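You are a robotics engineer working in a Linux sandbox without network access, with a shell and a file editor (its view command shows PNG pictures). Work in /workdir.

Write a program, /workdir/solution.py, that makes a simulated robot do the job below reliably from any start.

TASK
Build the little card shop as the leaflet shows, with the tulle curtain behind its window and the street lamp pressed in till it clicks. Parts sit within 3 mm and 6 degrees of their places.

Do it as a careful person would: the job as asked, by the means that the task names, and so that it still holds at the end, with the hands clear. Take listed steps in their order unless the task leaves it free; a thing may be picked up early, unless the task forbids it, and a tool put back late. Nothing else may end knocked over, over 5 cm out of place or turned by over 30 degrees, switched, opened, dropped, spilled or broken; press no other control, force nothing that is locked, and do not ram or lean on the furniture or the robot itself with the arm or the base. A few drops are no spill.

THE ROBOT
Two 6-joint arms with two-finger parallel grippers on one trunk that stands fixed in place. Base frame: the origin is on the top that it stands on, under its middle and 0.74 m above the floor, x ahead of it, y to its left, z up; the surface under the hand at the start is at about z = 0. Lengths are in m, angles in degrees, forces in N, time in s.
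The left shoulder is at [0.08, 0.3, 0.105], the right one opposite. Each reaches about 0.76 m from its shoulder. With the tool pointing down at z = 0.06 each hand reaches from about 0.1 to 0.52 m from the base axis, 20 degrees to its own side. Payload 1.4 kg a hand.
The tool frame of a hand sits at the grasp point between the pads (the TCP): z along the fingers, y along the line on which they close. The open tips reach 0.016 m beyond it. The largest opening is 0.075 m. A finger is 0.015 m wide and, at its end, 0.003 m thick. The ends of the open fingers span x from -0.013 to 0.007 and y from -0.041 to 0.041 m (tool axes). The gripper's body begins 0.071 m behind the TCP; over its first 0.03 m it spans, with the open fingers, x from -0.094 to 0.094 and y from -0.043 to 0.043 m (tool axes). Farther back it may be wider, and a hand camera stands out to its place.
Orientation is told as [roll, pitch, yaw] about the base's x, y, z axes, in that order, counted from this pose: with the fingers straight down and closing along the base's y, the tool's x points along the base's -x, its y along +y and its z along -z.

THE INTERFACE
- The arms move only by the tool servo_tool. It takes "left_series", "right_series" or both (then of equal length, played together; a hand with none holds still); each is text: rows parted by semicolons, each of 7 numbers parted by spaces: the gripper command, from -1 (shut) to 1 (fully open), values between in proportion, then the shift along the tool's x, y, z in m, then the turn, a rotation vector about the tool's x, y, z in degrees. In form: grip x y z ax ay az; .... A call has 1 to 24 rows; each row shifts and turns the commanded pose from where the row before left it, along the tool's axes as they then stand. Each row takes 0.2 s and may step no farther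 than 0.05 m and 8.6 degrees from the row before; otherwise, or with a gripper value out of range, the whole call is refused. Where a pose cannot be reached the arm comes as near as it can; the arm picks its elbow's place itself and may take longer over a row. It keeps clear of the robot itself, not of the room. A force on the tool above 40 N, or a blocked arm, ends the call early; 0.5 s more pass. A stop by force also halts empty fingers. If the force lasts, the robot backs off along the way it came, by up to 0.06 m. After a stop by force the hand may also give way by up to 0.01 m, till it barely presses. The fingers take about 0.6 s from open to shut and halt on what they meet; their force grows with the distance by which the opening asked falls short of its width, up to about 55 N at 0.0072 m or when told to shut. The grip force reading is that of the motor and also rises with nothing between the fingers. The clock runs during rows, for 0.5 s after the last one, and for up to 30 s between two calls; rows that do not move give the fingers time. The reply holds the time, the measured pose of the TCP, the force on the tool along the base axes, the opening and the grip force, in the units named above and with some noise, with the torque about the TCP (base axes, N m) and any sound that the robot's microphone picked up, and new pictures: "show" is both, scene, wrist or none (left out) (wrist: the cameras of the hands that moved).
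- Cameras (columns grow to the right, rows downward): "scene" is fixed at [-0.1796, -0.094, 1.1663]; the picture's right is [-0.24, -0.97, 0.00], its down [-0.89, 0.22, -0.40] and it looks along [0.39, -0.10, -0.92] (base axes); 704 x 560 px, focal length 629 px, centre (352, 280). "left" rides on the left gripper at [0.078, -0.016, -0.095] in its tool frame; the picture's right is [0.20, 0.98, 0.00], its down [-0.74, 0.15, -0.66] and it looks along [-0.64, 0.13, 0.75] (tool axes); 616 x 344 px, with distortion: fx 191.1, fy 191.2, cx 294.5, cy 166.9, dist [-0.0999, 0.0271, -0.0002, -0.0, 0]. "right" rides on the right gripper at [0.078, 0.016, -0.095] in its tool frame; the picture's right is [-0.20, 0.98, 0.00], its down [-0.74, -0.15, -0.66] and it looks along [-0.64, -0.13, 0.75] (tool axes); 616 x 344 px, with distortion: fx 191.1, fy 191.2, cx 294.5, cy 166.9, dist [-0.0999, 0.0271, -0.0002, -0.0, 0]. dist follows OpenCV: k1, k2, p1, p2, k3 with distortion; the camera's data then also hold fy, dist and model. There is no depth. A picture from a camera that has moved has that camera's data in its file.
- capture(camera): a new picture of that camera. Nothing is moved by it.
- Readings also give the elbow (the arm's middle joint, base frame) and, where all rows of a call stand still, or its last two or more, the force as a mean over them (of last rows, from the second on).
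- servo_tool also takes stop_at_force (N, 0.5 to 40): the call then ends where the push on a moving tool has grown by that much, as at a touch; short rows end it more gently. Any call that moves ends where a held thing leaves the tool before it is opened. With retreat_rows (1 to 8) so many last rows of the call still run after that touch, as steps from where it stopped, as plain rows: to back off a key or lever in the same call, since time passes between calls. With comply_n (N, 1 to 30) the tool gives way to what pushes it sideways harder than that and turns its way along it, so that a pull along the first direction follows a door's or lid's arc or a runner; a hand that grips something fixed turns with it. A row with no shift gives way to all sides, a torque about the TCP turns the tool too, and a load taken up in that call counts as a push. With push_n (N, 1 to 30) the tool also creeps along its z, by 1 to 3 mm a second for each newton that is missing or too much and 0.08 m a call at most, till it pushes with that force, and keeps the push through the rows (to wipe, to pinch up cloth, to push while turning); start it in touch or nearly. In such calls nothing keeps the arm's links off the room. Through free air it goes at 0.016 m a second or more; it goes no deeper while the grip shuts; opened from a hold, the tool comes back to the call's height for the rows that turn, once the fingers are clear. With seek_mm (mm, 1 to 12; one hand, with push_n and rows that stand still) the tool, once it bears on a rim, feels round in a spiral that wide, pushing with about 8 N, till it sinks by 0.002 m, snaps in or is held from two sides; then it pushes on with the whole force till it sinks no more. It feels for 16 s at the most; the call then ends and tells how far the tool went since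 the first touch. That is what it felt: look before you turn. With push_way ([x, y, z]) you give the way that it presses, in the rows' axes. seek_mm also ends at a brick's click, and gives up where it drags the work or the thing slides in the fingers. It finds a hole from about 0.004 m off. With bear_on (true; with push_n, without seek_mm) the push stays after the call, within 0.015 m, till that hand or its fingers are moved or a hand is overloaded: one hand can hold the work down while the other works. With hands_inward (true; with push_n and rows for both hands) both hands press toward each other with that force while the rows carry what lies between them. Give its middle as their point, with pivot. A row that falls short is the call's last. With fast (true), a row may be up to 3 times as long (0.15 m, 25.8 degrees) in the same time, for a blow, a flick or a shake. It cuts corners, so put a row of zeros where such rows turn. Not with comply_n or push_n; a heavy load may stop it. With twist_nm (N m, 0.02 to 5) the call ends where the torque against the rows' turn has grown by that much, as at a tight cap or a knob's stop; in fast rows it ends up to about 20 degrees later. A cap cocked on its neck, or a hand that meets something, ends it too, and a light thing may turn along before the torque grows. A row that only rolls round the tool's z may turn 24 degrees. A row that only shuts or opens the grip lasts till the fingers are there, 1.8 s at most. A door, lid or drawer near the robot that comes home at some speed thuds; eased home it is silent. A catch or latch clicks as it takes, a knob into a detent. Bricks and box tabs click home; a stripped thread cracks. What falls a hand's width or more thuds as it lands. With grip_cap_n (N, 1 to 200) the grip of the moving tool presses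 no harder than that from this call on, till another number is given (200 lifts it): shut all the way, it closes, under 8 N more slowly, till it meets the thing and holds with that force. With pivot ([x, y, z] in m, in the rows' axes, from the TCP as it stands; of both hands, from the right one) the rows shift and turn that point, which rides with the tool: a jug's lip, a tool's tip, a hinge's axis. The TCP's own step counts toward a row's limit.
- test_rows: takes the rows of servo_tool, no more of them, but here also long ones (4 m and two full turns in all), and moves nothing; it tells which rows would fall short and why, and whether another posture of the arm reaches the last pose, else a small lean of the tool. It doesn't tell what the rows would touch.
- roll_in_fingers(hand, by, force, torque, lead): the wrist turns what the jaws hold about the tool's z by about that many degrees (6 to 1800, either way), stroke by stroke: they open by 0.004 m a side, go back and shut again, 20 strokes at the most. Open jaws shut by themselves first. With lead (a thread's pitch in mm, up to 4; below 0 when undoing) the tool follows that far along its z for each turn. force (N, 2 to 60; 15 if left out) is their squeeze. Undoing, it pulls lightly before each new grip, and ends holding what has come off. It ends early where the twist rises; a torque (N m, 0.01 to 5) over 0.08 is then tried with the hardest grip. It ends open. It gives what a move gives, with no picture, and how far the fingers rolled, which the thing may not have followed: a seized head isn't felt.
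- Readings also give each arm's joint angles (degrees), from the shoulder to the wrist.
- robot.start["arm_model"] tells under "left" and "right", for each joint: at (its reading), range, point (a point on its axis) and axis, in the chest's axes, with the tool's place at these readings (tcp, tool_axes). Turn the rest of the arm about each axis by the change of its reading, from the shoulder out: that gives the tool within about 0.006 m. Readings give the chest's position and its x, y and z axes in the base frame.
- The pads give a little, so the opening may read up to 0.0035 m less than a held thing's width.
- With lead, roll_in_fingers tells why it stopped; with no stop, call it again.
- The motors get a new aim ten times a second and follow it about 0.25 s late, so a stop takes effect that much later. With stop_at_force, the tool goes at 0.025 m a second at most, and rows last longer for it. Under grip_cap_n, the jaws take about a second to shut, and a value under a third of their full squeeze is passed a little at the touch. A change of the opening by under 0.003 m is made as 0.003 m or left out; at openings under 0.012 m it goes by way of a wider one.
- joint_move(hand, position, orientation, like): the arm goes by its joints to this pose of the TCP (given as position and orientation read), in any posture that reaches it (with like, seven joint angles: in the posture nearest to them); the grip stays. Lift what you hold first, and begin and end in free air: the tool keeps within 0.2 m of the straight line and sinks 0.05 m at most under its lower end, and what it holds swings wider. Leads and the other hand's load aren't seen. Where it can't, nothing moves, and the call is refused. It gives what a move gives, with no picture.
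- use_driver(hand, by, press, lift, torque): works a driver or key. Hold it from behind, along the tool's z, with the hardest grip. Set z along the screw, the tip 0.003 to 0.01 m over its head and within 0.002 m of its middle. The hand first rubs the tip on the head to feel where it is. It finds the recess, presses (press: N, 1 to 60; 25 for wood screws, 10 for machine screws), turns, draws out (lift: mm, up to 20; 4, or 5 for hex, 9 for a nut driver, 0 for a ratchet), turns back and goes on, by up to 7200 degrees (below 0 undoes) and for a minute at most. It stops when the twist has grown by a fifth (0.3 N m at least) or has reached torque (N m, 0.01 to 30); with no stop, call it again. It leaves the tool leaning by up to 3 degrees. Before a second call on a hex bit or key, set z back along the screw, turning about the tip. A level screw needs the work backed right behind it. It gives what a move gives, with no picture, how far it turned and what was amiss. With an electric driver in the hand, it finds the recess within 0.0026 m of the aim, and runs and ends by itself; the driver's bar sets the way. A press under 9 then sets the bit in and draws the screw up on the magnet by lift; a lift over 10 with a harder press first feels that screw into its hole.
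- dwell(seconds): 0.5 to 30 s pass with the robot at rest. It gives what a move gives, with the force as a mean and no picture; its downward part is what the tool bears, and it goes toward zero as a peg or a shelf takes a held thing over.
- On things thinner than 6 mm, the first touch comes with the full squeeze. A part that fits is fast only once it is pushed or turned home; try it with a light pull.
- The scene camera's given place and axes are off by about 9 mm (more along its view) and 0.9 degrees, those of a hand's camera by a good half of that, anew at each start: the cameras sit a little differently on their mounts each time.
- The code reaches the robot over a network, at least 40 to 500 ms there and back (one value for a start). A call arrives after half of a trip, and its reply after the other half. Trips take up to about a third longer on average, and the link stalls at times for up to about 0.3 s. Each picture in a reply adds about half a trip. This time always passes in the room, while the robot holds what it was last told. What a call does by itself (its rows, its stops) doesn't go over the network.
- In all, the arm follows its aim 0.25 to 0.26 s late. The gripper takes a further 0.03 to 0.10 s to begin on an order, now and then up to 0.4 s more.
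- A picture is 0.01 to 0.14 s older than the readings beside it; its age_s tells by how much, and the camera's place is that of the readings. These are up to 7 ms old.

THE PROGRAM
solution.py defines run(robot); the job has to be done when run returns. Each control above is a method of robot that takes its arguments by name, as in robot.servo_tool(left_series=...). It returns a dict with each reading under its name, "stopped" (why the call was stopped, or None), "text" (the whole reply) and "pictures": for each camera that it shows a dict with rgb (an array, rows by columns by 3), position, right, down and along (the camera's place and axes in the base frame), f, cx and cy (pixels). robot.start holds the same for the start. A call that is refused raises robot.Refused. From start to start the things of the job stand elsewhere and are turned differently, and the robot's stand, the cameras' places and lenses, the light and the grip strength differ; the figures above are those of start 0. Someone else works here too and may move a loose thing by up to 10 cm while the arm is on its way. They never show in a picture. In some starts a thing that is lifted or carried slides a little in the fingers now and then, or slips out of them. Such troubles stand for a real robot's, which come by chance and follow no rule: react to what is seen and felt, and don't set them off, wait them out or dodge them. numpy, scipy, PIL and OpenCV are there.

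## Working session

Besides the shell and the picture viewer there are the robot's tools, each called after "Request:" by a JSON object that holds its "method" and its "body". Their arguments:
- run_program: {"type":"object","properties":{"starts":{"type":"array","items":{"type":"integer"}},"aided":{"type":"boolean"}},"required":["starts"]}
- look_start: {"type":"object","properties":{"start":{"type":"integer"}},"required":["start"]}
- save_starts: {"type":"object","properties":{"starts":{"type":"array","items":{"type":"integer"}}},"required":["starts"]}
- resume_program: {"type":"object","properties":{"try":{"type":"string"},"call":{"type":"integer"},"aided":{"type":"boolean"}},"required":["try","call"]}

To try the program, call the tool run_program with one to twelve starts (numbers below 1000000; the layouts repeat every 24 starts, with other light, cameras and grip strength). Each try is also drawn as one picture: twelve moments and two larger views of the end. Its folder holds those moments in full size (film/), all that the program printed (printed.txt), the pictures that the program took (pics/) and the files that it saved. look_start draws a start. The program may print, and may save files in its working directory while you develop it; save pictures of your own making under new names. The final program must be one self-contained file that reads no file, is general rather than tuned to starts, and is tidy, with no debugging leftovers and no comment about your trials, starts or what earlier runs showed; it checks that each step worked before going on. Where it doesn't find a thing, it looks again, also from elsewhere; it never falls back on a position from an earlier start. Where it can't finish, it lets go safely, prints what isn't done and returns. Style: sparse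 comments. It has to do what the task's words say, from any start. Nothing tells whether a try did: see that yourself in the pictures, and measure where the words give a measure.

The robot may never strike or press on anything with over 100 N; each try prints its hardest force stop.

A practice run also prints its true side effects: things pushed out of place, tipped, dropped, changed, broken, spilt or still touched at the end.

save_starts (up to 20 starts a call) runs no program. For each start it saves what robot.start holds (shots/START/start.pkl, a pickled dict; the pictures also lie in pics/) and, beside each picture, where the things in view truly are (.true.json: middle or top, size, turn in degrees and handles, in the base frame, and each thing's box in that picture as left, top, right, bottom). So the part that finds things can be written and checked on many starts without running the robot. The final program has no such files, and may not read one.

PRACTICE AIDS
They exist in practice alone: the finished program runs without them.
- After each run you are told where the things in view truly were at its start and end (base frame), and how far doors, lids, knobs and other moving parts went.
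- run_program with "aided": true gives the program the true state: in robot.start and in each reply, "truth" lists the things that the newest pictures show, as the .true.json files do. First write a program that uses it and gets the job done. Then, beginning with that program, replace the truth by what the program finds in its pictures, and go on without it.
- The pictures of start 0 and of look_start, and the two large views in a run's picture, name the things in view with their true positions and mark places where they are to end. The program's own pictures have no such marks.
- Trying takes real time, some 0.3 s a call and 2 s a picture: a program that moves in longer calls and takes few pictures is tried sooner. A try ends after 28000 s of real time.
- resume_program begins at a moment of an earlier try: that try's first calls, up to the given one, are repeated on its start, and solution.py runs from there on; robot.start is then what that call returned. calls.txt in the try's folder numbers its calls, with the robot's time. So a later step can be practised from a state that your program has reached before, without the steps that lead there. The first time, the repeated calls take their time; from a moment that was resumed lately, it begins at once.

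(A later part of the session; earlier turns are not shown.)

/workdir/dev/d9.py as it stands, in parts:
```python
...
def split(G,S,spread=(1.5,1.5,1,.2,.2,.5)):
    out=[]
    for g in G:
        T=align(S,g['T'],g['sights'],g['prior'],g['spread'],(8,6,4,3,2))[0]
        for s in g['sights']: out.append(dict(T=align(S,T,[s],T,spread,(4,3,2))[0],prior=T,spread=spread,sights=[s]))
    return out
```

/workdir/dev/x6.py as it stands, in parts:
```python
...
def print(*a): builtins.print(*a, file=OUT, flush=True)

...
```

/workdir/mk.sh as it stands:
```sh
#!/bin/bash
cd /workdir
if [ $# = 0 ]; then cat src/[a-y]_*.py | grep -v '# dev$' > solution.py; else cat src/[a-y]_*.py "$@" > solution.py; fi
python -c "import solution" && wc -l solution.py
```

Request:
{"method": "run_program", "body": {"starts": [134,135,136,137,138,139,140,141]}}

```text
start 134: the program ran to its end; ended at 1457 s after 824 calls; force stops 0; side effects: none; picture: runs/071_start134/film.png
truly, at the start (base frame, m): shop plinth middle [0.3, -0.352, 0.051], turned 84.0 degrees; striped rear wall middle [0.428, -0.115, 0.048], turned -101.0 degrees; short side wall middle [0.256, -0.121, 0.048], turned -101.0 degrees; short side wall middle [0.327, -0.054, 0.048], turned -101.0 degrees; shop front wall middle [0.374, -0.104, 0.048], turned -101.0 degrees; tulle curtain middle [0.201, -0.11, 0.045], turned -101.0 degrees; arched gate middle [0.217, -0.021, 0.04], turned -101.0 degrees; little dress form middle [0.457, -0.283, 0.035], turned -130.0 degrees; little shop counter middle [0.149, -0.429, 0.017], turned 40.0 degrees; little rose pot middle [0.446, -0.353, 0.016], turned -65.0 degrees; little rose pot middle [0.22, -0.555, 0.016], turned -166.0 degrees; lattice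 roof middle [0.401, -0.57, 0.023], turned -101.0 degrees; roof sign middle [0.271, -0.037, 0.024], turned -101.0 degrees; brick chimney middle [0.165, -0.271, 0.017], turned 147.0 degrees; little street lamp middle [0.18, -0.514, 0.038], turned 90.0 degrees; blue house page middle [0.37, 0.345, 0.005], turned -92.0 degrees
truly, at the end (base frame, m): shop plinth middle [0.3, -0.351, 0.051], turned 85.0 degrees; striped rear wall middle [0.238, -0.345, 0.058], turned 85.0 degrees; shop front wall middle [0.322, -0.354, 0.058], turned 85.0 degrees; tulle curtain middle [0.31, -0.326, 0.047], turned -95.0 degrees; arched gate middle [0.335, -0.392, 0.042], turned -96.0 degrees; little dress form middle [0.288, -0.324, 0.043], turned -120.0 degrees; little rose pot middle [0.361, -0.311, 0.024], turned -160.0 degrees; little rose pot middle [0.358, -0.351, 0.024], turned -96.0 degrees; lattice roof middle [0.28, -0.35, 0.118], turned 86.0 degrees; roof sign middle [0.279, -0.366, 0.149], turned 87.0 degrees; brick chimney middle [0.282, -0.315, 0.148], turned -94.0 degrees; little street lamp middle [0.352, -0.436, 0.046], turned 67.0 degrees; blue house page middle [0.37, 0.345, 0.005], turned -92.0 degrees; brass thumb nut middle [0.27, 0.18, 0.006], turned 90.0 degrees; shop-front cover middle [0.218, 0.3, 0.006], turned -88.0 degrees; wooden spacer bead middle [0.218, 0.19, 0.005], turned 90.0 degrees
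The curtain does not stand right; it is taken again.
The shop is built.

start 135: the program ran to its end; ended at 1620 s after 1256 calls; force stops 1, the hardest at 40 N; side effects: none; picture: runs/071_start135/film.png
truly, at the start (base frame, m): shop plinth middle [0.282, -0.385, 0.051], turned 8.0 degrees; striped rear wall middle [0.407, -0.185, 0.048], turned -89.0 degrees; short side wall middle [0.24, -0.226, 0.048], turned -89.0 degrees; short side wall middle [0.295, -0.146, 0.048], turned -89.0 degrees; shop front wall middle [0.351, -0.185, 0.048], turned -89.0 degrees; tulle curtain middle [0.184, -0.227, 0.045], turned -89.0 degrees; little dress form middle [0.043, -0.624, 0.035], turned 74.0 degrees; little shop counter middle [0.377, -0.722, 0.017], turned 162.0 degrees; little rose pot middle [0.07, -0.48, 0.016], turned -83.0 degrees; little rose pot middle [0.303, -0.56, 0.016], turned -71.0 degrees; lattice roof middle [0.405, -0.597, 0.023], turned -83.0 degrees; roof sign middle [0.238, -0.141, 0.024], turned -89.0 degrees; brick chimney middle [0.005, -0.734, 0.017], turned -146.0 degrees; little street lamp middle [0.27, -0.686, 0.038], turned 112.0 degrees; blue house page middle [0.37, 0.245, 0.005], turned -92.0 degrees; slotted panel stand middle [0.294, -0.186, 0.009], turned -89.0 degrees
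truly, at the end (base frame, m): shop plinth middle [0.214, -0.393, 0.051], turned 11.0 degrees; short side wall middle [0.139, -0.387, 0.058], turned 101.0 degrees; shop front wall middle [0.219, -0.415, 0.058], turned 11.0 degrees; tulle curtain middle [0.241, -0.396, 0.047], turned -170.0 degrees; arched gate middle [0.185, -0.439, 0.042], turned -168.0 degrees; little dress form middle [0.237, -0.374, 0.043], turned -64.0 degrees; little rose pot middle [0.231, -0.449, 0.024], turned -102.0 degrees; little rose pot middle [0.27, -0.441, 0.024], turned 178.0 degrees; lattice roof middle [0.211, -0.374, 0.118], turned 10.0 degrees; roof sign middle [0.195, -0.376, 0.149], turned -171.0 degrees; brick chimney middle [0.245, -0.367, 0.148], turned -80.0 degrees; little street lamp middle [0.147, -0.468, 0.046], turned 1.0 degrees; blue house page middle [0.37, 0.245, 0.005], turned -92.0 degrees; scrapbook leaflet middle [0.579, 0.38, 0.133], turned -90.0 degrees; back cover middle [0.23, 0.38, 0.035], turned -90.0 degrees; shop-front cover middle [0.218, 0.2, 0.006], turned -88.0 degrees
Trouble with the counter: the hand did not get where it was sent.
Trouble with the counter: stopped in row 5 (right hand): the force on the tool passed its limit at 40 N (the readings are from after the stop); the commanded pose is now the measured one.
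The shop is built.

start 136: the program ran to its end; ended at 1237 s after 862 calls; force stops 0; side effects: none; picture: runs/071_start136/film.png
truly, at the start (base frame, m): shop plinth middle [0.332, -0.299, 0.051], turned -14.0 degrees; striped rear wall middle [0.422, -0.092, 0.048], turned -95.0 degrees; short side wall middle [0.251, -0.117, 0.048], turned -95.0 degrees; short side wall middle [0.314, -0.043, 0.048], turned -95.0 degrees; shop front wall middle [0.366, -0.087, 0.048], turned -95.0 degrees; tulle curtain middle [0.195, -0.113, 0.045], turned -95.0 degrees; arched gate middle [0.202, -0.023, 0.04], turned -95.0 degrees; little dress form middle [0.101, -0.535, 0.035], turned 69.0 degrees; little shop counter middle [0.161, -0.373, 0.017], turned -172.0 degrees; little rose pot middle [0.217, -0.511, 0.016], turned 149.0 degrees; little rose pot middle [0.039, -0.577, 0.016], turned 21.0 degrees; lattice roof middle [0.394, -0.521, 0.023], turned -85.0 degrees; roof sign middle [0.257, -0.033, 0.024], turned -95.0 degrees; brick chimney middle [0.037, -0.47, 0.017], turned 79.0 degrees; little street lamp middle [0.372, -0.637, 0.038], turned 81.0 degrees; blue house page middle [0.37, 0.345, 0.005], turned -92.0 degrees
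truly, at the end (base frame, m): shop plinth middle [0.332, -0.298, 0.051], turned -14.0 degrees; striped rear wall middle [0.346, -0.238, 0.058], turned 166.0 degrees; short side wall middle [0.406, -0.296, 0.058], turned -104.0 degrees; short side wall middle [0.266, -0.262, 0.058], turned -104.0 degrees; shop front wall middle [0.327, -0.32, 0.058], turned -14.0 degrees; tulle curtain middle [0.355, -0.312, 0.047], turned 167.0 degrees; arched gate middle [0.286, -0.327, 0.042], turned 165.0 degrees; little rose pot middle [0.362, -0.366, 0.024], turned -165.0 degrees; little rose pot middle [0.323, -0.356, 0.024], turned -52.0 degrees; lattice roof middle [0.337, -0.279, 0.118], turned -13.0 degrees; roof sign middle [0.321, -0.276, 0.149], turned 168.0 degrees; brick chimney middle [0.371, -0.286, 0.148], turned 77.0 degrees; little street lamp middle [0.24, -0.338, 0.046], turned -82.0 degrees; blue house page middle [0.37, 0.345, 0.005], turned -92.0 degrees; brass thumb nut middle [0.27, 0.18, 0.006], turned 90.0 degrees; shop-front cover middle [0.218, 0.3, 0.006], turned -88.0 degrees
The curtain does not stand right; it is taken again.
The shop is built.

start 137: the program ran to its end; ended at 1116 s after 764 calls; force stops 0; side effects: none; picture: runs/071_start137/film.png
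truly, at the start (base frame, m): shop plinth middle [0.279, -0.433, 0.051], turned -88.0 degrees; striped rear wall middle [0.432, -0.193, 0.048], turned -90.0 degrees; short side wall middle [0.264, -0.232, 0.048], turned -90.0 degrees; short side wall middle [0.321, -0.153, 0.048], turned -90.0 degrees; shop front wall middle [0.377, -0.193, 0.048], turned -90.0 degrees; tulle curtain middle [0.208, -0.232, 0.045], turned -90.0 degrees; arched gate middle [0.207, -0.142, 0.04], turned -90.0 degrees; little dress form middle [0.115, -0.422, 0.035], turned -75.0 degrees; little shop counter middle [0.177, -0.658, 0.017], turned 44.0 degrees; little rose pot middle [0.438, -0.411, 0.016], turned -67.0 degrees; little rose pot middle [0.249, -0.582, 0.016], turned -36.0 degrees; lattice roof middle [0.401, -0.667, 0.023], turned -101.0 degrees; roof sign middle [0.263, -0.147, 0.024], turned -90.0 degrees; brick chimney middle [0.167, -0.595, 0.017], turned -125.0 degrees; little street lamp middle [0.238, -0.68, 0.038], turned 68.0 degrees; blue house page middle [0.37, 0.245, 0.005], turned -92.0 degrees
truly, at the end (base frame, m): shop plinth middle [0.279, -0.433, 0.051], turned -88.0 degrees; short side wall middle [0.301, -0.504, 0.058], turned -178.0 degrees; shop front wall middle [0.257, -0.433, 0.058], turned -88.0 degrees; tulle curtain middle [0.273, -0.459, 0.047], turned 91.0 degrees; arched gate middle [0.238, -0.396, 0.042], turned 93.0 degrees; little dress form middle [0.294, -0.459, 0.043], turned 77.0 degrees; little rose pot middle [0.221, -0.441, 0.024], turned 69.0 degrees; little rose pot middle [0.223, -0.481, 0.024], turned -48.0 degrees; lattice roof middle [0.299, -0.433, 0.118], turned -89.0 degrees; roof sign middle [0.298, -0.417,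 0.149], turned -90.0 degrees; brick chimney middle [0.3, -0.468, 0.148], turned -89.0 degrees; little street lamp middle [0.216, -0.355, 0.046], turned -17.0 degrees; blue house page middle [0.37, 0.245, 0.005], turned -92.0 degrees; scrapbook leaflet middle [0.579, 0.38, 0.133], turned -90.0 degrees; back cover middle [0.23, 0.38, 0.035], turned -90.0 degrees; shop-front cover middle [0.218, 0.2, 0.006], turned -88.0 degrees
The shop is built.

start 138: the program ran to its end; ended at 1623 s after 963 calls; force stops 0; side effects: none; picture: runs/071_start138/film.png
truly, at the start (base frame, m): shop plinth middle [0.285, -0.32, 0.051], turned -90.0 degrees; striped rear wall middle [0.407, -0.09, 0.048], turned -90.0 degrees; short side wall middle [0.239, -0.129, 0.048], turned -90.0 degrees; short side wall middle [0.296, -0.049, 0.048], turned -90.0 degrees; shop front wall middle [0.351, -0.089, 0.048], turned -90.0 degrees; tulle curtain middle [0.183, -0.129, 0.045], turned -90.0 degrees; arched gate middle [0.182, -0.039, 0.04], turned -90.0 degrees; little dress form middle [0.415, -0.226, 0.035], turned -60.0 degrees; little shop counter middle [0.134, -0.439, 0.017], turned 119.0 degrees; little rose pot middle [0.102, -0.519, 0.016], turned 14.0 degrees; little rose pot middle [0.394, -0.332, 0.016], turned 5.0 degrees; lattice roof middle [0.371, -0.538, 0.023], turned -103.0 degrees; roof sign middle [0.238, -0.044, 0.024], turned -90.0 degrees; brick chimney middle [0.2, -0.638, 0.017], turned -88.0 degrees; little street lamp middle [0.204, -0.559, 0.038], turned 82.0 degrees; blue house page middle [0.37, 0.345, 0.005], turned -92.0 degrees
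truly, at the end (base frame, m): shop plinth middle [0.285, -0.32, 0.051], turned -93.0 degrees; striped rear wall middle [0.347, -0.324, 0.058], turned -94.0 degrees; short side wall middle [0.301, -0.393, 0.058], turned 177.0 degrees; short side wall middle [0.309, -0.249, 0.058], turned 176.0 degrees; shop front wall middle [0.263, -0.319, 0.058], turned -94.0 degrees; tulle curtain middle [0.276, -0.345, 0.047], turned 86.0 degrees; arched gate middle [0.248, -0.28, 0.042], turned 88.0 degrees; little dress form middle [0.297, -0.347, 0.043], turned 4.0 degrees; little rose pot middle [0.227, -0.322, 0.024], turned 55.0 degrees; little rose pot middle [0.224, -0.362, 0.024], turned -133.0 degrees; lattice roof middle [0.305, -0.321, 0.118], turned -94.0 degrees; roof sign middle [0.306, -0.304, 0.149], turned -95.0 degrees; brick chimney middle [0.302, -0.356, 0.148], turned -5.0 degrees; little street lamp middle [0.23, -0.236, 0.046], turned -171.0 degrees; blue house page middle [0.37, 0.345, 0.005], turned -92.0 degrees; brass thumb nut middle [0.27, 0.18, 0.006], turned 90.0 degrees
Trouble with the dress form: stopped in row 4 (right hand): the held thing left the tool; the commanded pose is now the measured one.
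Trouble with the dress form: the dress form is not where it was.
Trouble with the dress form: the dress form is not where it was.
Trouble with the dress form: stopped in row 5 (right hand): the held thing left the tool; the commanded pose is now the measured one.
Trouble with the dress form: the dress form is not where it was.
The curtain does not stand right; it is taken again.
The shop is built.

start 139: the program ran to its end; ended at 1032 s after 659 calls; force stops 0; side effects: none; picture: runs/071_start139/film.png
truly, at the start (base frame, m): shop plinth middle [0.258, -0.393, 0.051], turned -95.0 degrees; striped rear wall middle [0.437, -0.178, 0.048], turned -90.0 degrees; short side wall middle [0.269, -0.219, 0.048], turned -90.0 degrees; short side wall middle [0.324, -0.139, 0.048], turned -90.0 degrees; shop front wall middle [0.381, -0.179, 0.048], turned -90.0 degrees; tulle curtain middle [0.213, -0.22, 0.045], turned -90.0 degrees; arched gate middle [0.211, -0.13, 0.04], turned -90.0 degrees; little dress form middle [0.351, -0.535, 0.035], turned -87.0 degrees; little shop counter middle [0.08, -0.637, 0.017], turned 1.0 degrees; little rose pot middle [0.075, -0.446, 0.016], turned 72.0 degrees; little rose pot middle [0.22, -0.594, 0.016], turned 44.0 degrees; lattice roof middle [0.378, -0.708, 0.023], turned -112.0 degrees; roof sign middle [0.267, -0.134, 0.024], turned -90.0 degrees; brick chimney middle [0.398, -0.527, 0.017], turned -108.0 degrees; little street lamp middle [0.248, -0.757, 0.038], turned 56.0 degrees; blue house page middle [0.37, 0.245, 0.005], turned -92.0 degrees
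truly, at the end (base frame, m): shop plinth middle [0.258, -0.393, 0.051], turned -95.0 degrees; striped rear wall middle [0.32, -0.399, 0.058], turned 85.0 degrees; short side wall middle [0.271, -0.466, 0.058], turned 175.0 degrees; short side wall middle [0.283, -0.323, 0.058], turned 175.0 degrees; shop front wall middle [0.379, -0.179, 0.048], turned -90.0 degrees; tulle curtain middle [0.247, -0.418, 0.047], turned 84.0 degrees; arched gate middle [0.46, -0.181, 0.011], turned -179.0 degrees; little dress form middle [0.269, -0.42, 0.043], turned 103.0 degrees; little shop counter middle [0.294, -0.362, 0.025], turned -95.0 degrees; little rose pot middle [0.075, -0.446, 0.016], turned 72.0 degrees; little rose pot middle [0.22, -0.594, 0.016], turned 44.0 degrees; lattice roof middle [0.378, -0.708, 0.023], turned -112.0 degrees; roof sign middle [0.267, -0.134, 0.024], turned -90.0 degrees; brick chimney middle [0.398, -0.527, 0.017], turned -108.0 degrees; little street lamp middle [0.248, -0.757, 0.038], turned 56.0 degrees; blue house page middle [0.37, 0.245, 0.005], turned -92.0 degrees
Trouble with the gate: stopped in row 8 (right hand): the held thing left the tool; the commanded pose is now the measured one.
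The gate does not stand right; it is taken again.
Trouble with the gate: the fingers did not close on it.
Trouble with the gate: the fingers did not close on it.
Trouble with the gate: it is not in its slot with both ends.
Trouble with the gate: the fingers did not close on it.
Trouble with the gate: the fingers did not close on it.
Trouble with the gate: the fingers did not close on it.
Trouble with the gate: the fingers did not close on it.
Trouble with the gate: the fingers did not close on it.
Trouble with the gate: the fingers did not close on it.
Stopping: the gate could not be set in.
Not done: gate, front wall, left pot, right pot, lamp, roof, chimney, sign.

start 140: the program ran to its end; ended at 1303 s after 818 calls; force stops 0; side effects: none; picture: runs/071_start140/film.png
truly, at the start (base frame, m): shop plinth middle [0.258, -0.311, 0.051], turned 70.0 degrees; striped rear wall middle [0.435, -0.075, 0.048], turned -90.0 degrees; short side wall middle [0.267, -0.115, 0.048], turned -90.0 degrees; short side wall middle [0.323, -0.035, 0.048], turned -90.0 degrees; shop front wall middle [0.379, -0.075, 0.048], turned -90.0 degrees; tulle curtain middle [0.211, -0.115, 0.045], turned -90.0 degrees; arched gate middle [0.21, -0.025, 0.04], turned -90.0 degrees; little dress form middle [0.205, -0.467, 0.035], turned 144.0 degrees; little shop counter middle [0.143, -0.487, 0.017], turned -103.0 degrees; little rose pot middle [0.428, -0.275, 0.016], turned 162.0 degrees; little rose pot middle [0.265, -0.654, 0.016], turned -98.0 degrees; lattice roof middle [0.386, -0.553, 0.023], turned -101.0 degrees; roof sign middle [0.266, -0.03, 0.024], turned -90.0 degrees; brick chimney middle [0.11, -0.573, 0.017], turned 64.0 degrees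; little street lamp middle [0.245, -0.536, 0.038], turned 80.0 degrees; blue house page middle [0.37, 0.345, 0.005], turned -92.0 degrees
truly, at the end (base frame, m): shop plinth middle [0.257, -0.311, 0.051], turned 71.0 degrees; striped rear wall middle [0.199, -0.291, 0.058], turned -109.0 degrees; short side wall middle [0.262, -0.236, 0.058], turned 161.0 degrees; shop front wall middle [0.279, -0.318, 0.058], turned 71.0 degrees; tulle curtain middle [0.273, -0.289, 0.047], turned -108.0 degrees; arched gate middle [0.282, -0.359, 0.042], turned -110.0 degrees; little rose pot middle [0.327, -0.286, 0.024], turned -112.0 degrees; little rose pot middle [0.314, -0.324, 0.024], turned -131.0 degrees; lattice roof middle [0.239, -0.304, 0.118], turned 72.0 degrees; roof sign middle [0.234, -0.318, 0.149], turned -108.0 degrees; brick chimney middle [0.249, -0.27, 0.148], turned 73.0 degrees; little street lamp middle [0.288, -0.406, 0.046], turned 135.0 degrees; blue house page middle [0.37, 0.345, 0.005], turned -92.0 degrees; brass thumb nut middle [0.27, 0.18, 0.006], turned 90.0 degrees; shop-front cover middle [0.218, 0.3, 0.006], turned -88.0 degrees; wooden spacer bead middle [0.218, 0.19, 0.005], turned 90.0 degrees
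The curtain does not stand right; it is taken again.
The curtain does not stand right; it is taken again.
The curtain does not stand right; it is taken again.
The curtain does not stand right; it is taken again.
The shop is built.

start 141: the program ran to its end; ended at 1237 s after 698 calls; force stops 0; side effects: none; picture: runs/071_start141/film.png
truly, at the start (base frame, m): shop plinth middle [0.324, -0.297, 0.051], turned -29.0 degrees; striped rear wall middle [0.435, -0.075, 0.048], turned -90.0 degrees; short side wall middle [0.267, -0.115, 0.048], turned -90.0 degrees; short side wall middle [0.323, -0.035, 0.048], turned -90.0 degrees; shop front wall middle [0.379, -0.075, 0.048], turned -90.0 degrees; tulle curtain middle [0.211, -0.115, 0.045], turned -90.0 degrees; arched gate middle [0.21, -0.025, 0.04], turned -90.0 degrees; little dress form middle [0.13, -0.427, 0.035], turned 17.0 degrees; little shop counter middle [0.19, -0.549, 0.017], turned 100.0 degrees; little rose pot middle [0.138, -0.532, 0.016], turned -159.0 degrees; little rose pot middle [0.188, -0.624, 0.016], turned 58.0 degrees; lattice roof middle [0.391, -0.582, 0.023], turned -106.0 degrees; roof sign middle [0.266, -0.03, 0.024], turned -90.0 degrees; brick chimney middle [0.243, -0.496, 0.017], turned 43.0 degrees; little street lamp middle [0.181, -0.496, 0.038], turned 113.0 degrees; blue house page middle [0.37, 0.345, 0.005], turned -92.0 degrees
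truly, at the end (base frame, m): shop plinth middle [0.324, -0.296, 0.051], turned -30.0 degrees; striped rear wall middle [0.354, -0.242, 0.058], turned 150.0 degrees; shop front wall middle [0.313, -0.315, 0.058], turned -30.0 degrees; tulle curtain middle [0.342, -0.316, 0.047], turned 150.0 degrees; arched gate middle [0.271, -0.311, 0.042], turned 152.0 degrees; little dress form middle [0.353, -0.297, 0.043], turned -118.0 degrees; little rose pot middle [0.335, -0.369, 0.024], turned -98.0 degrees; little rose pot middle [0.3, -0.35, 0.024], turned -61.0 degrees; lattice roof middle [0.333, -0.279, 0.118], turned -31.0 degrees; roof sign middle [0.319, -0.27, 0.149], turned 148.0 degrees; brick chimney middle [0.363, -0.296, 0.148], turned 60.0 degrees; little street lamp middle [0.225, -0.309, 0.046], turned -6.0 degrees; blue house page middle [0.37, 0.345, 0.005], turned -92.0 degrees; brass thumb nut middle [0.27, 0.18, 0.006], turned 90.0 degrees; shop-front cover middle [0.218, 0.3, 0.006], turned -88.0 degrees; wooden spacer bead middle [0.218, 0.19, 0.005], turned 90.0 degrees
The shop is built.
```

```bash
cd /workdir && md5sum solution.py && cp solution.py /tmp/solution_run071.py && cp -r src /tmp/src_run071 && ls runs/071_start139/pics | wc -l && cat dev/tmp/v5.py dev/off.py && grep -n -v -E "servo_tool$|capture$|joint_move$|test_rows$" runs/071_start139/calls.txt | head -20
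```

```text
58981e4dfe77a871f6c7554e5174958b  solution.py
388
import sys;sys.path.insert(0,'/workdir/dev')
from rl import *
ims=[]
for a in sys.argv[1:]:
    if '_' in a: L,V=load(a)
    else:
        im=np.ascontiguousarray(V[int(a)].rgb[...,::-1].astype(np.uint8));cv2.putText(im,a,(5,20),0,.6,(0,255,255),2);ims.append(im)
ims+=[ims[0]*0]*(-len(ims)%3)
cv2.imwrite('/tmp/o.png',np.vstack([np.hstack(ims[i:i+3]) for i in range(0,len(ims),3)]))
"""offline builder from a logged picture or snapshot"""
from rl import *
class Fake:
    start=pickle.load(open('/workdir/shots/0/start.pkl','rb'))
    def servo_tool(self,**k): return dict(self.start,stopped=None,text="")
    def test_rows(self,**k): return {'text':'ok'}
def from_pic(p):
    b=Builder(Fake());b.margin=14;b.arm.model=Kinematics(p['model']);b.arm.q=b.arm.aim=p['q'];b.arm.gap=b.arm.opening=p['gap']*1000
    th=p['things'];b.plinth.put(th['plinth'][0]);b.rack.put(th['rack'][0])
    b.parts=[t for t in b.parts if t.name in th]
    for t in b.parts:
        T,loc=th[t.name]
        if loc is not None: t.base,t.local,b.load=b.arm,loc,t
        elif np.linalg.norm((T-t.home.pose)[:3,3])<12: t.put(T,t.home.host);t.seated=True
        elif t.slot and abs(T[2,3]-6)<3: t.put(T,b.rack)
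        else: t.put(T)
    b.by={t.name:t for t in b.parts}
    return b
def from_state(run,n):
    S=pickle.load(open(f'/workdir/runs/{rn(run)}/calls.pkl','rb'))[1];S=S[min(S,key=lambda k:abs(k-n))]
    b=Builder(Fake());a=b.arm;b.margin=14;a.model=Kinematics(S['model']);vars(a).update(S['arm']);a.q=a.aim
    by={t.name:t for t in [b.plinth,b.rack]+b.parts};b.by=dict(by);by['arm']=a;by[None]=None
    for n,(base,local) in S['things'].items(): by[n].base,by[n].local=by[base],local
    b.load=by[S['load']]
    for n,f in S['flags'].items(): by[n].seated,by[n].dropped=f[:2]
    return b
```

View /workdir/runs/071_start139/film.png

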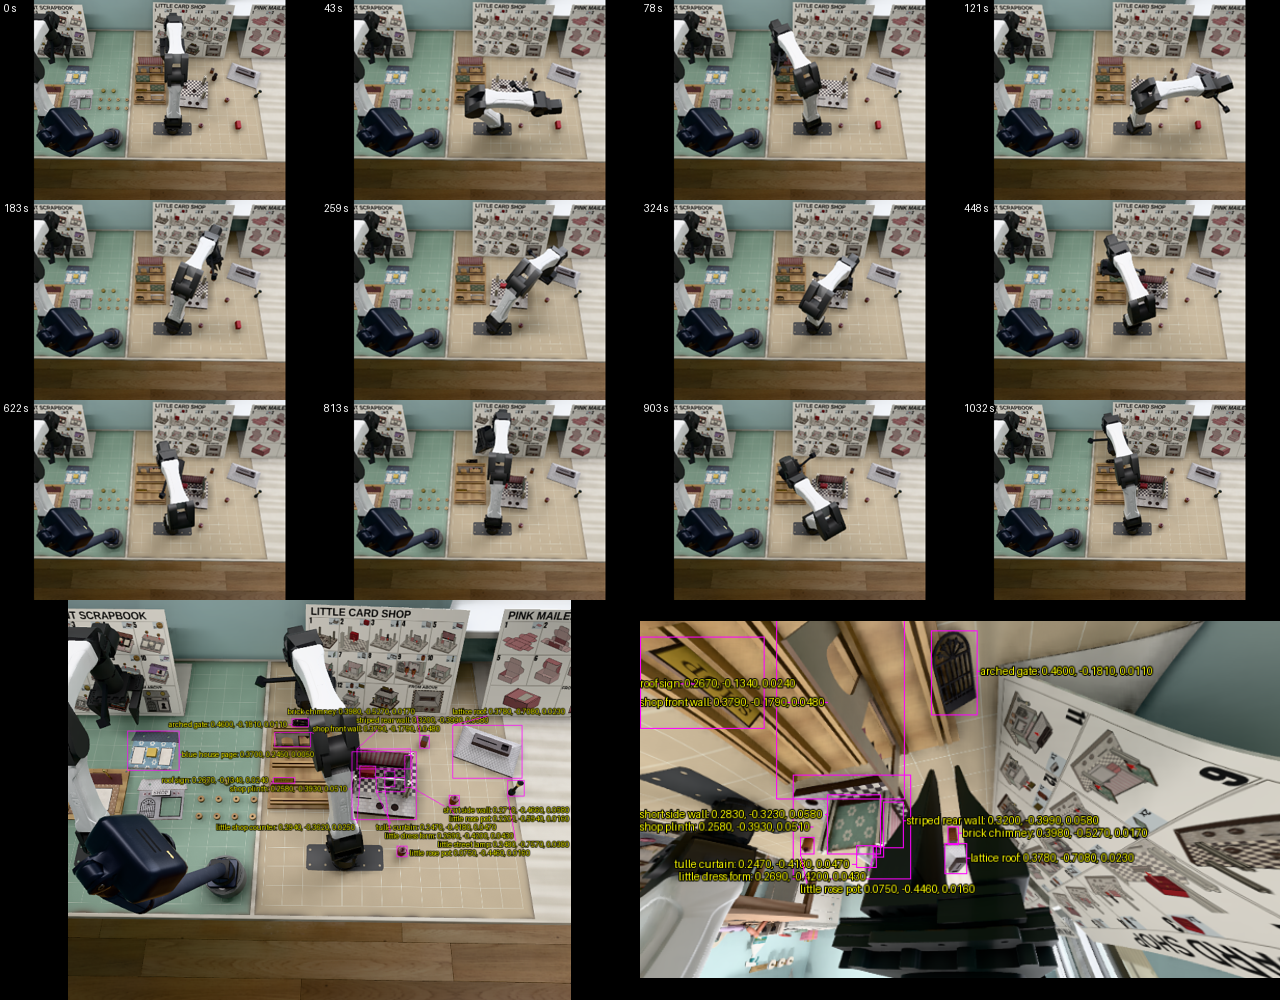

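View /workdir/runs/071_start135/film.png

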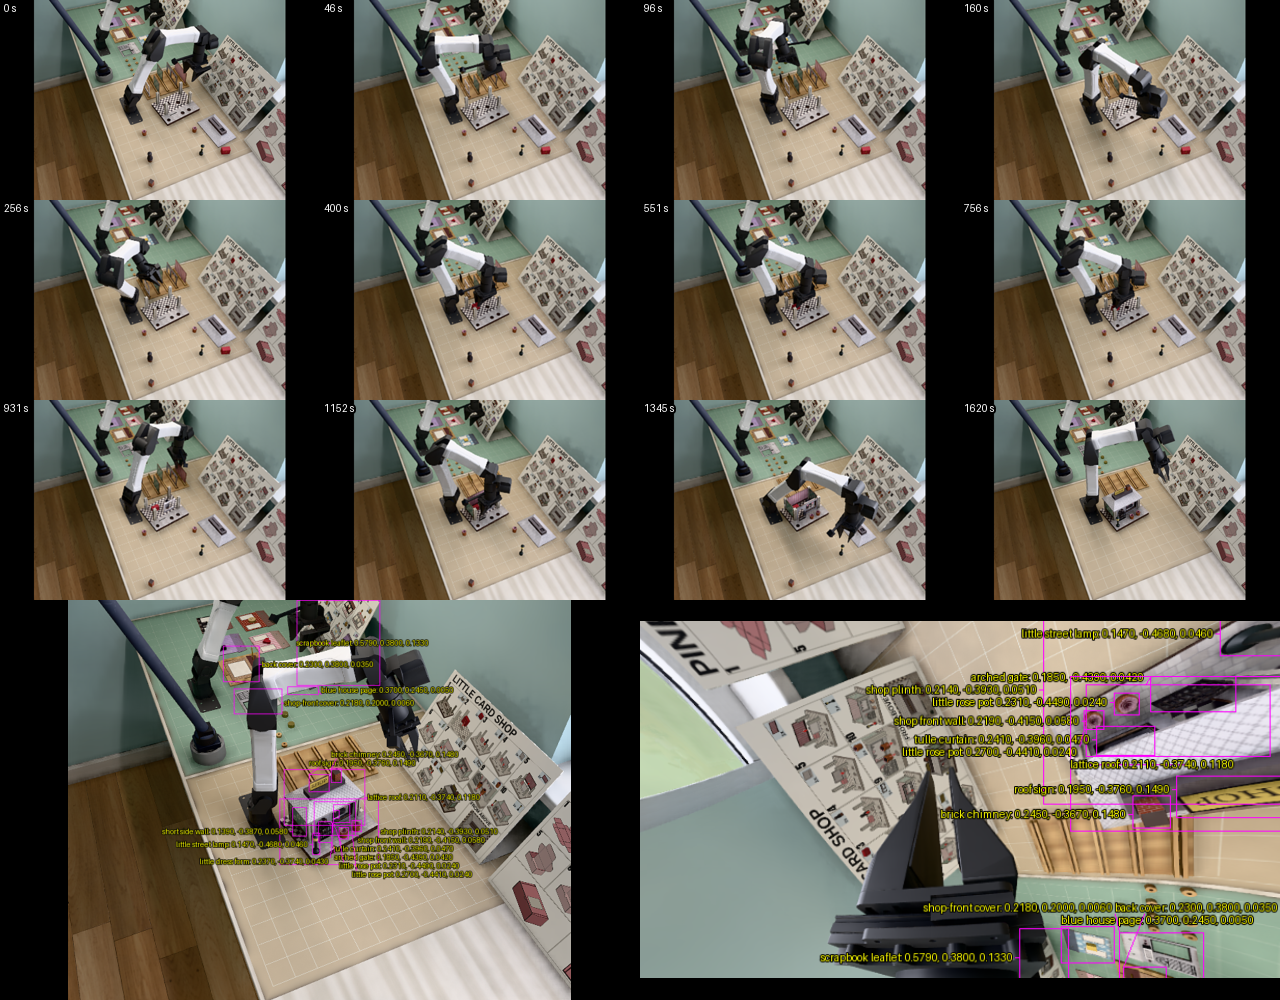

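```bash
cd /workdir && cat > dev/tmp/v7.py <<'E'
import sys,glob,cv2,numpy as np
run=sys.argv[1]; fs=sorted(glob.glob(f'/workdir/runs/{run}/pics/*_right.png'),key=lambda f:int(f.split('/')[-1].split('_')[0]))
ns=[int(f.split('/')[-1].split('_')[0]) for f in fs]
if len(sys.argv)==2: print(ns); sys.exit()
ims=[]
for a in sys.argv[2:]:
    im=cv2.imread(fs[ns.index(int(a))]);cv2.putText(im,a,(5,20),0,.6,(0,255,255),2);ims.append(im)
ims+=[ims[0]*0]*(-len(ims)%3)
cv2.imwrite('/tmp/o.png',np.vstack([np.hstack(ims[i:i+3]) for i in range(0,len(ims),3)]))
E
python dev/tmp/v7.py 071_start139; sed -n '300,420p' runs/071_start139/calls.txt | awk '{printf "%s:%s:%s ", $1,$2,substr($4,1,3)}'; echo; cat runs/071_start139/pics/$(ls runs/071_start139/pics | grep json | tail -1) | head -40
```

```text
[0, 4, 7, 9, 12, 14, 17, 19, 21, 23, 26, 28, 31, 33, 35, 38, 42, 44, 47, 49, 52, 55, 57, 60, 63, 67, 69, 73, 76, 80, 82, 88, 90, 96, 98, 102, 104, 110, 112, 117, 122, 124, 131, 134, 138, 140, 144, 155, 157, 159, 164, 167, 171, 173, 178, 188, 193, 195, 199, 202, 206, 208, 212, 226, 228, 231, 233, 236, 240, 243, 248, 250, 254, 269, 273, 275, 280, 283, 285, 287, 291, 305, 308, 310, 314, 318, 321, 323, 327, 343, 348, 350, 354, 357, 361, 367, 370, 373, 375, 378, 382, 384, 385, 387, 389, 391, 396, 398, 400, 404, 407, 413, 415, 419, 427, 430, 432, 434, 436, 441, 443, 450, 452, 456, 469, 471, 475, 477, 479, 484, 486, 493, 495, 499, 505, 514, 516, 520, 535, 537, 540, 542, 544, 547, 549, 553, 555, 562, 565, 568, 570, 572, 576, 579, 583, 585, 596, 599, 602, 604, 609, 611, 613, 618, 620, 627, 629, 633, 635, 637, 640, 642, 647, 649, 656, 658, 661, 664, 666, 669, 671, 675, 677, 684, 686, 689, 691, 693, 698, 700, 705, 707]
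300:473.8:ser 301:474.6:ser 302:475.7:ser 303:476.5:joi 304:476.6:cap 305:477.9:ser 306:478.0:tes 307:479.2:ser 308:482.9:ser 309:483.0:cap 310:484.2:ser 311:484.3:cap 312:487.1:ser 313:487.8:ser 314:488.8:ser 315:488.8:cap 316:490.5:ser 317:492.7:ser 318:492.7:cap 319:498.3:ser 320:501.1:ser 321:501.1:cap 322:503.2:ser 323:504.1:ser 324:505.1:ser 325:505.8:ser 326:506.6:joi 327:506.7:cap 328:507.7:ser 329:509.0:ser 330:509.1:cap 331:514.5:ser 332:519.1:ser 333:519.1:cap 334:521.6:ser 335:521.7:cap 336:524.7:ser 337:524.8:cap 338:530.2:ser 339:535.5:ser 340:538.9:ser 341:539.0:cap 342:542.4:ser 343:542.4:cap 344:543.2:cap 345:544.6:ser 346:544.6:cap 347:548.4:ser 348:548.5:cap 349:550.4:ser 350:550.4:cap 351:555.9:ser 352:561.2:ser 353:563.8:ser 354:563.8:cap 355:566.4:ser 356:566.5:cap 357:569.5:ser 358:569.5:cap 359:575.0:ser 360:580.3:ser 361:583.7:ser 362:583.7:cap 363:587.1:ser 364:587.2:cap 365:589.0:ser 366:589.1:tes 367:590.6:ser 368:590.6:tes 369:592.4:ser 370:592.5:cap 371:593.8:ser 372:593.8:cap 373:594.9:ser 374:595.8:ser 375:596.6:ser 376:596.6:cap 377:598.3:ser 378:599.5:ser 379:600.2:ser 380:601.2:ser 381:602.1:ser 382:602.9:ser 383:604.5:ser 384:604.5:cap 385:605.5:ser 386:607.3:ser 387:607.3:cap 388:611.0:ser 389:611.1:cap 390:612.5:ser 391:612.6:cap 392:616.0:ser 393:616.1:cap 394:621.5:ser 395:626.9:ser 396:630.2:ser 397:630.3:cap 398:633.9:ser 399:633.9:cap 400:635.7:ser 401:635.8:tes 402:636.9:ser 403:637.0:tes 404:642.4:ser 405:644.1:ser 406:644.2:cap 407:645.6:ser 408:645.6:cap 409:646.5:ser 410:647.4:ser 411:648.2:ser 412:648.2:cap 413:649.9:ser 414:651.5:ser 415:653.1:ser 416:654.7:ser 417:656.3:ser 418:657.6:ser 419:658.4:ser 420:659.4:ser 
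{"position": [0.4596, -0.1006, 0.1801], "right": [0.9697, -0.243, 0.024], "down": [-0.1566, -0.5434, 0.8247], "along": [-0.1874, -0.8036, -0.565], "f": 191.1, "cx": 294.5, "cy": 166.9, "fy": 191.2, "dist": [-0.0999, 0.0271, -0.0002, -0.0, 0], "model": "radial", "age_s": 0.085}
```

```bash
cd /workdir && python dev/tmp/v7.py 071_start139 361 367 370 373 375 378 382 384 385 387 389 391
```

```text
(no output)
```

View /tmp/o.png

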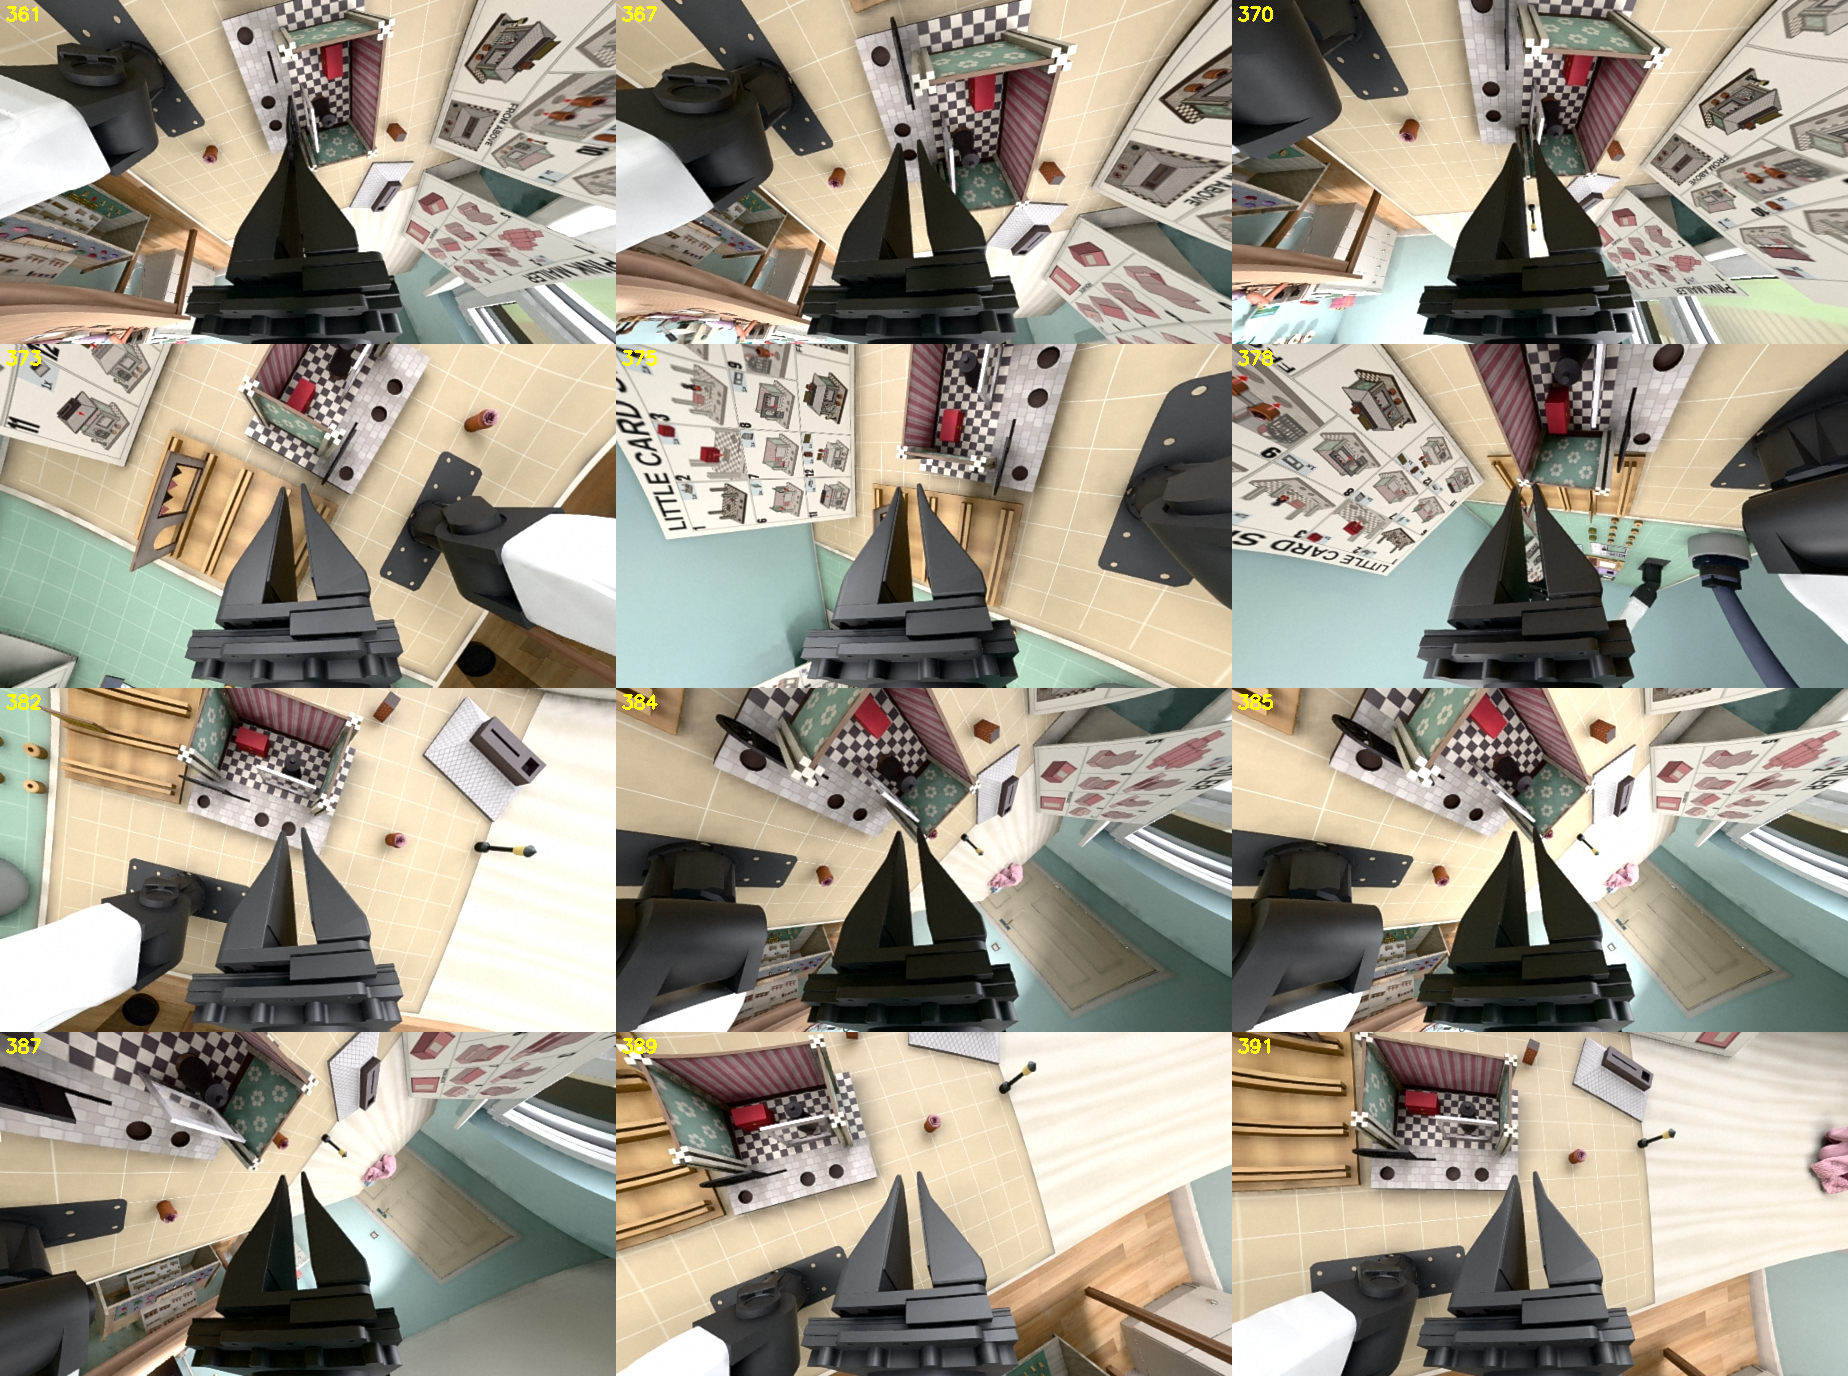

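```bash
cd /workdir && python dev/tmp/v7.py 071_start139 404 407 413 415 419 427 450 452 456 469 471 479
```

```text
(no output)
```

View /tmp/o.png

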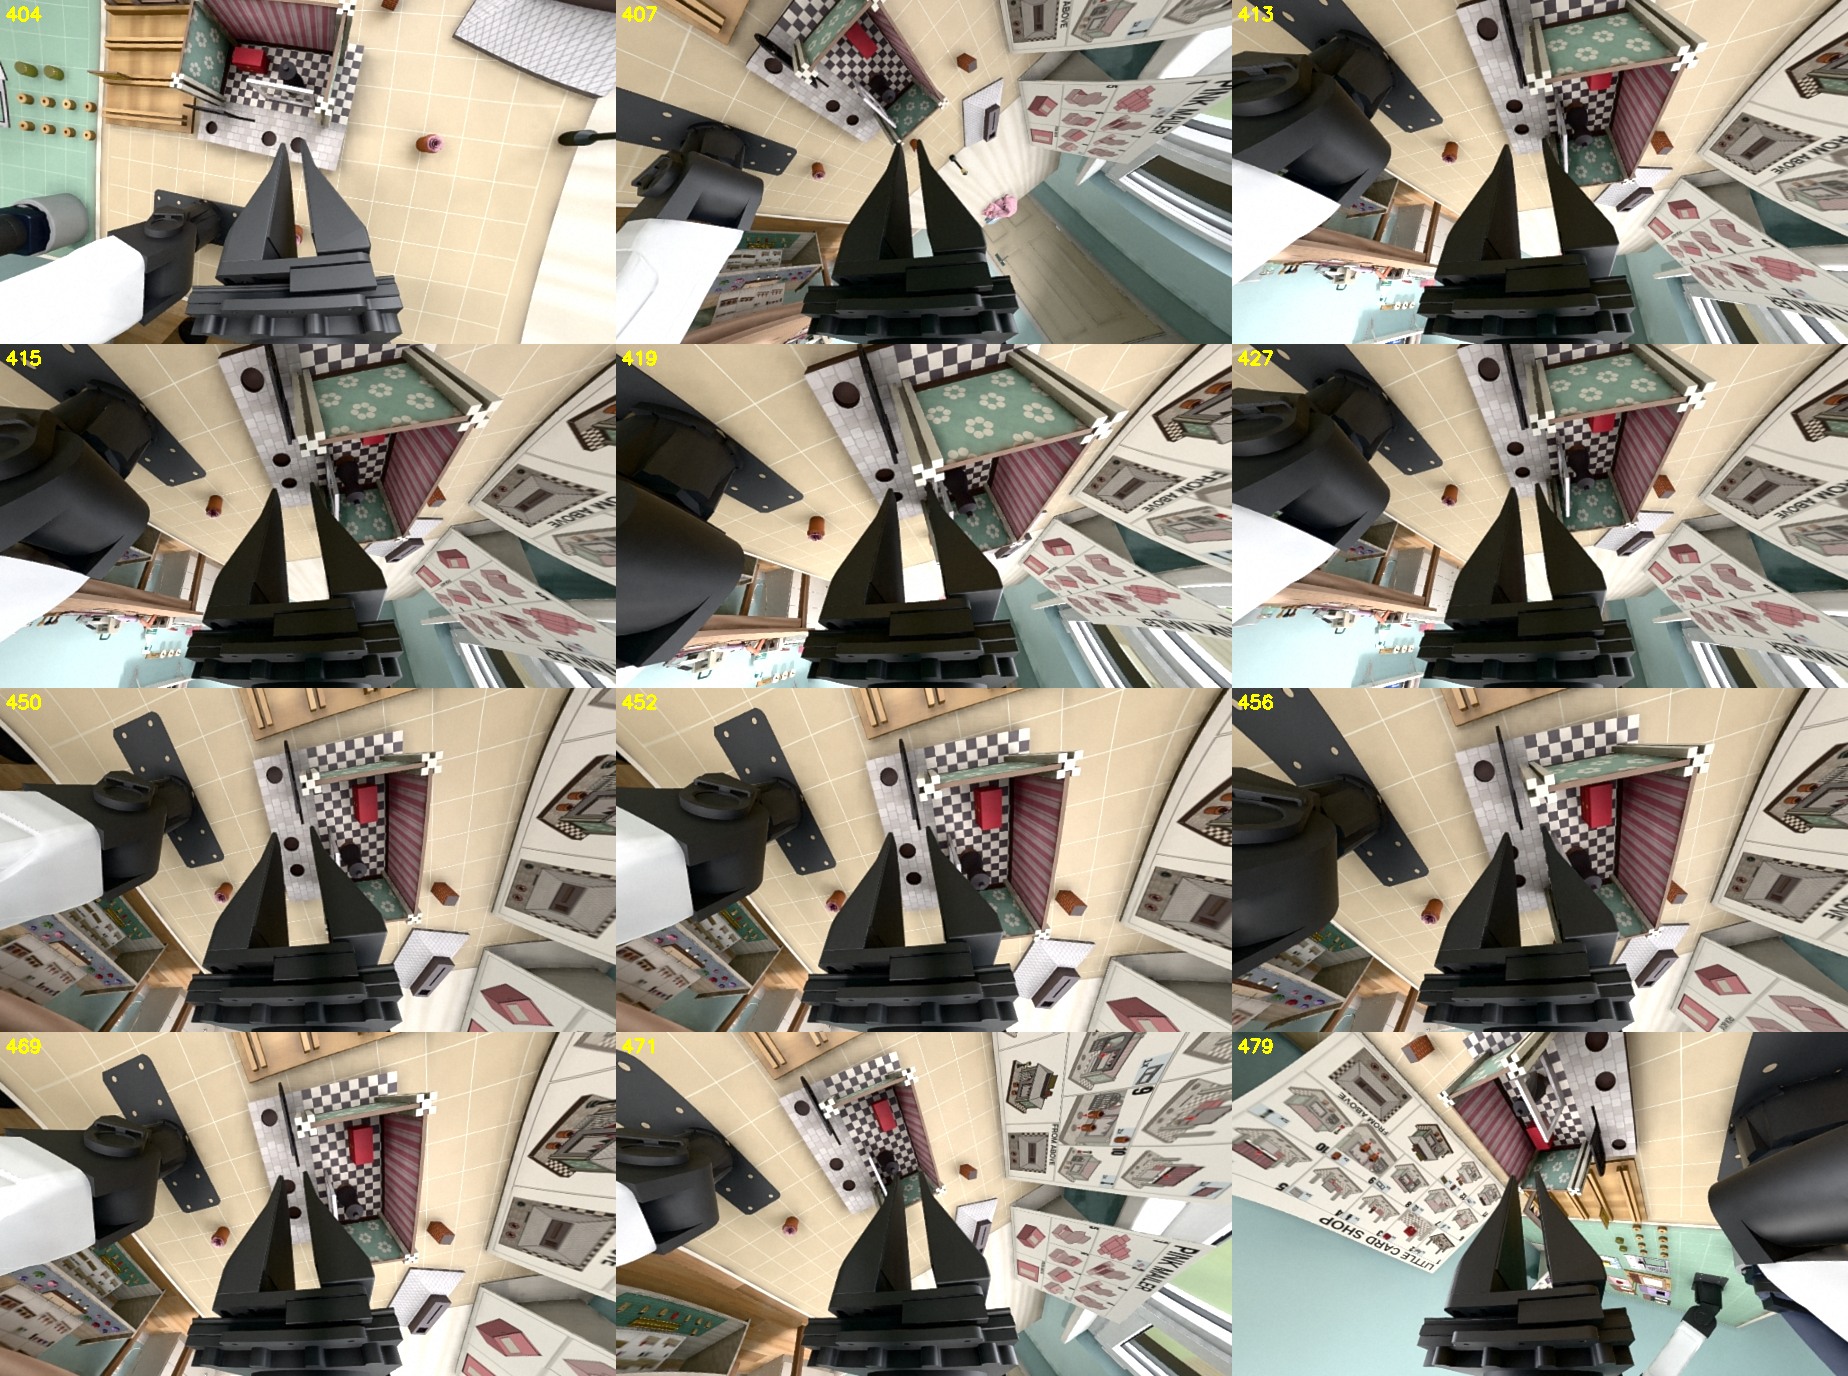

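```bash
cd /workdir && ./mk.sh dev/hook.py dev/x6.py && df -h /workdir | tail -1
```

```text
2314 solution.py
/dev/vda        252G   26G   56G  32% /
```

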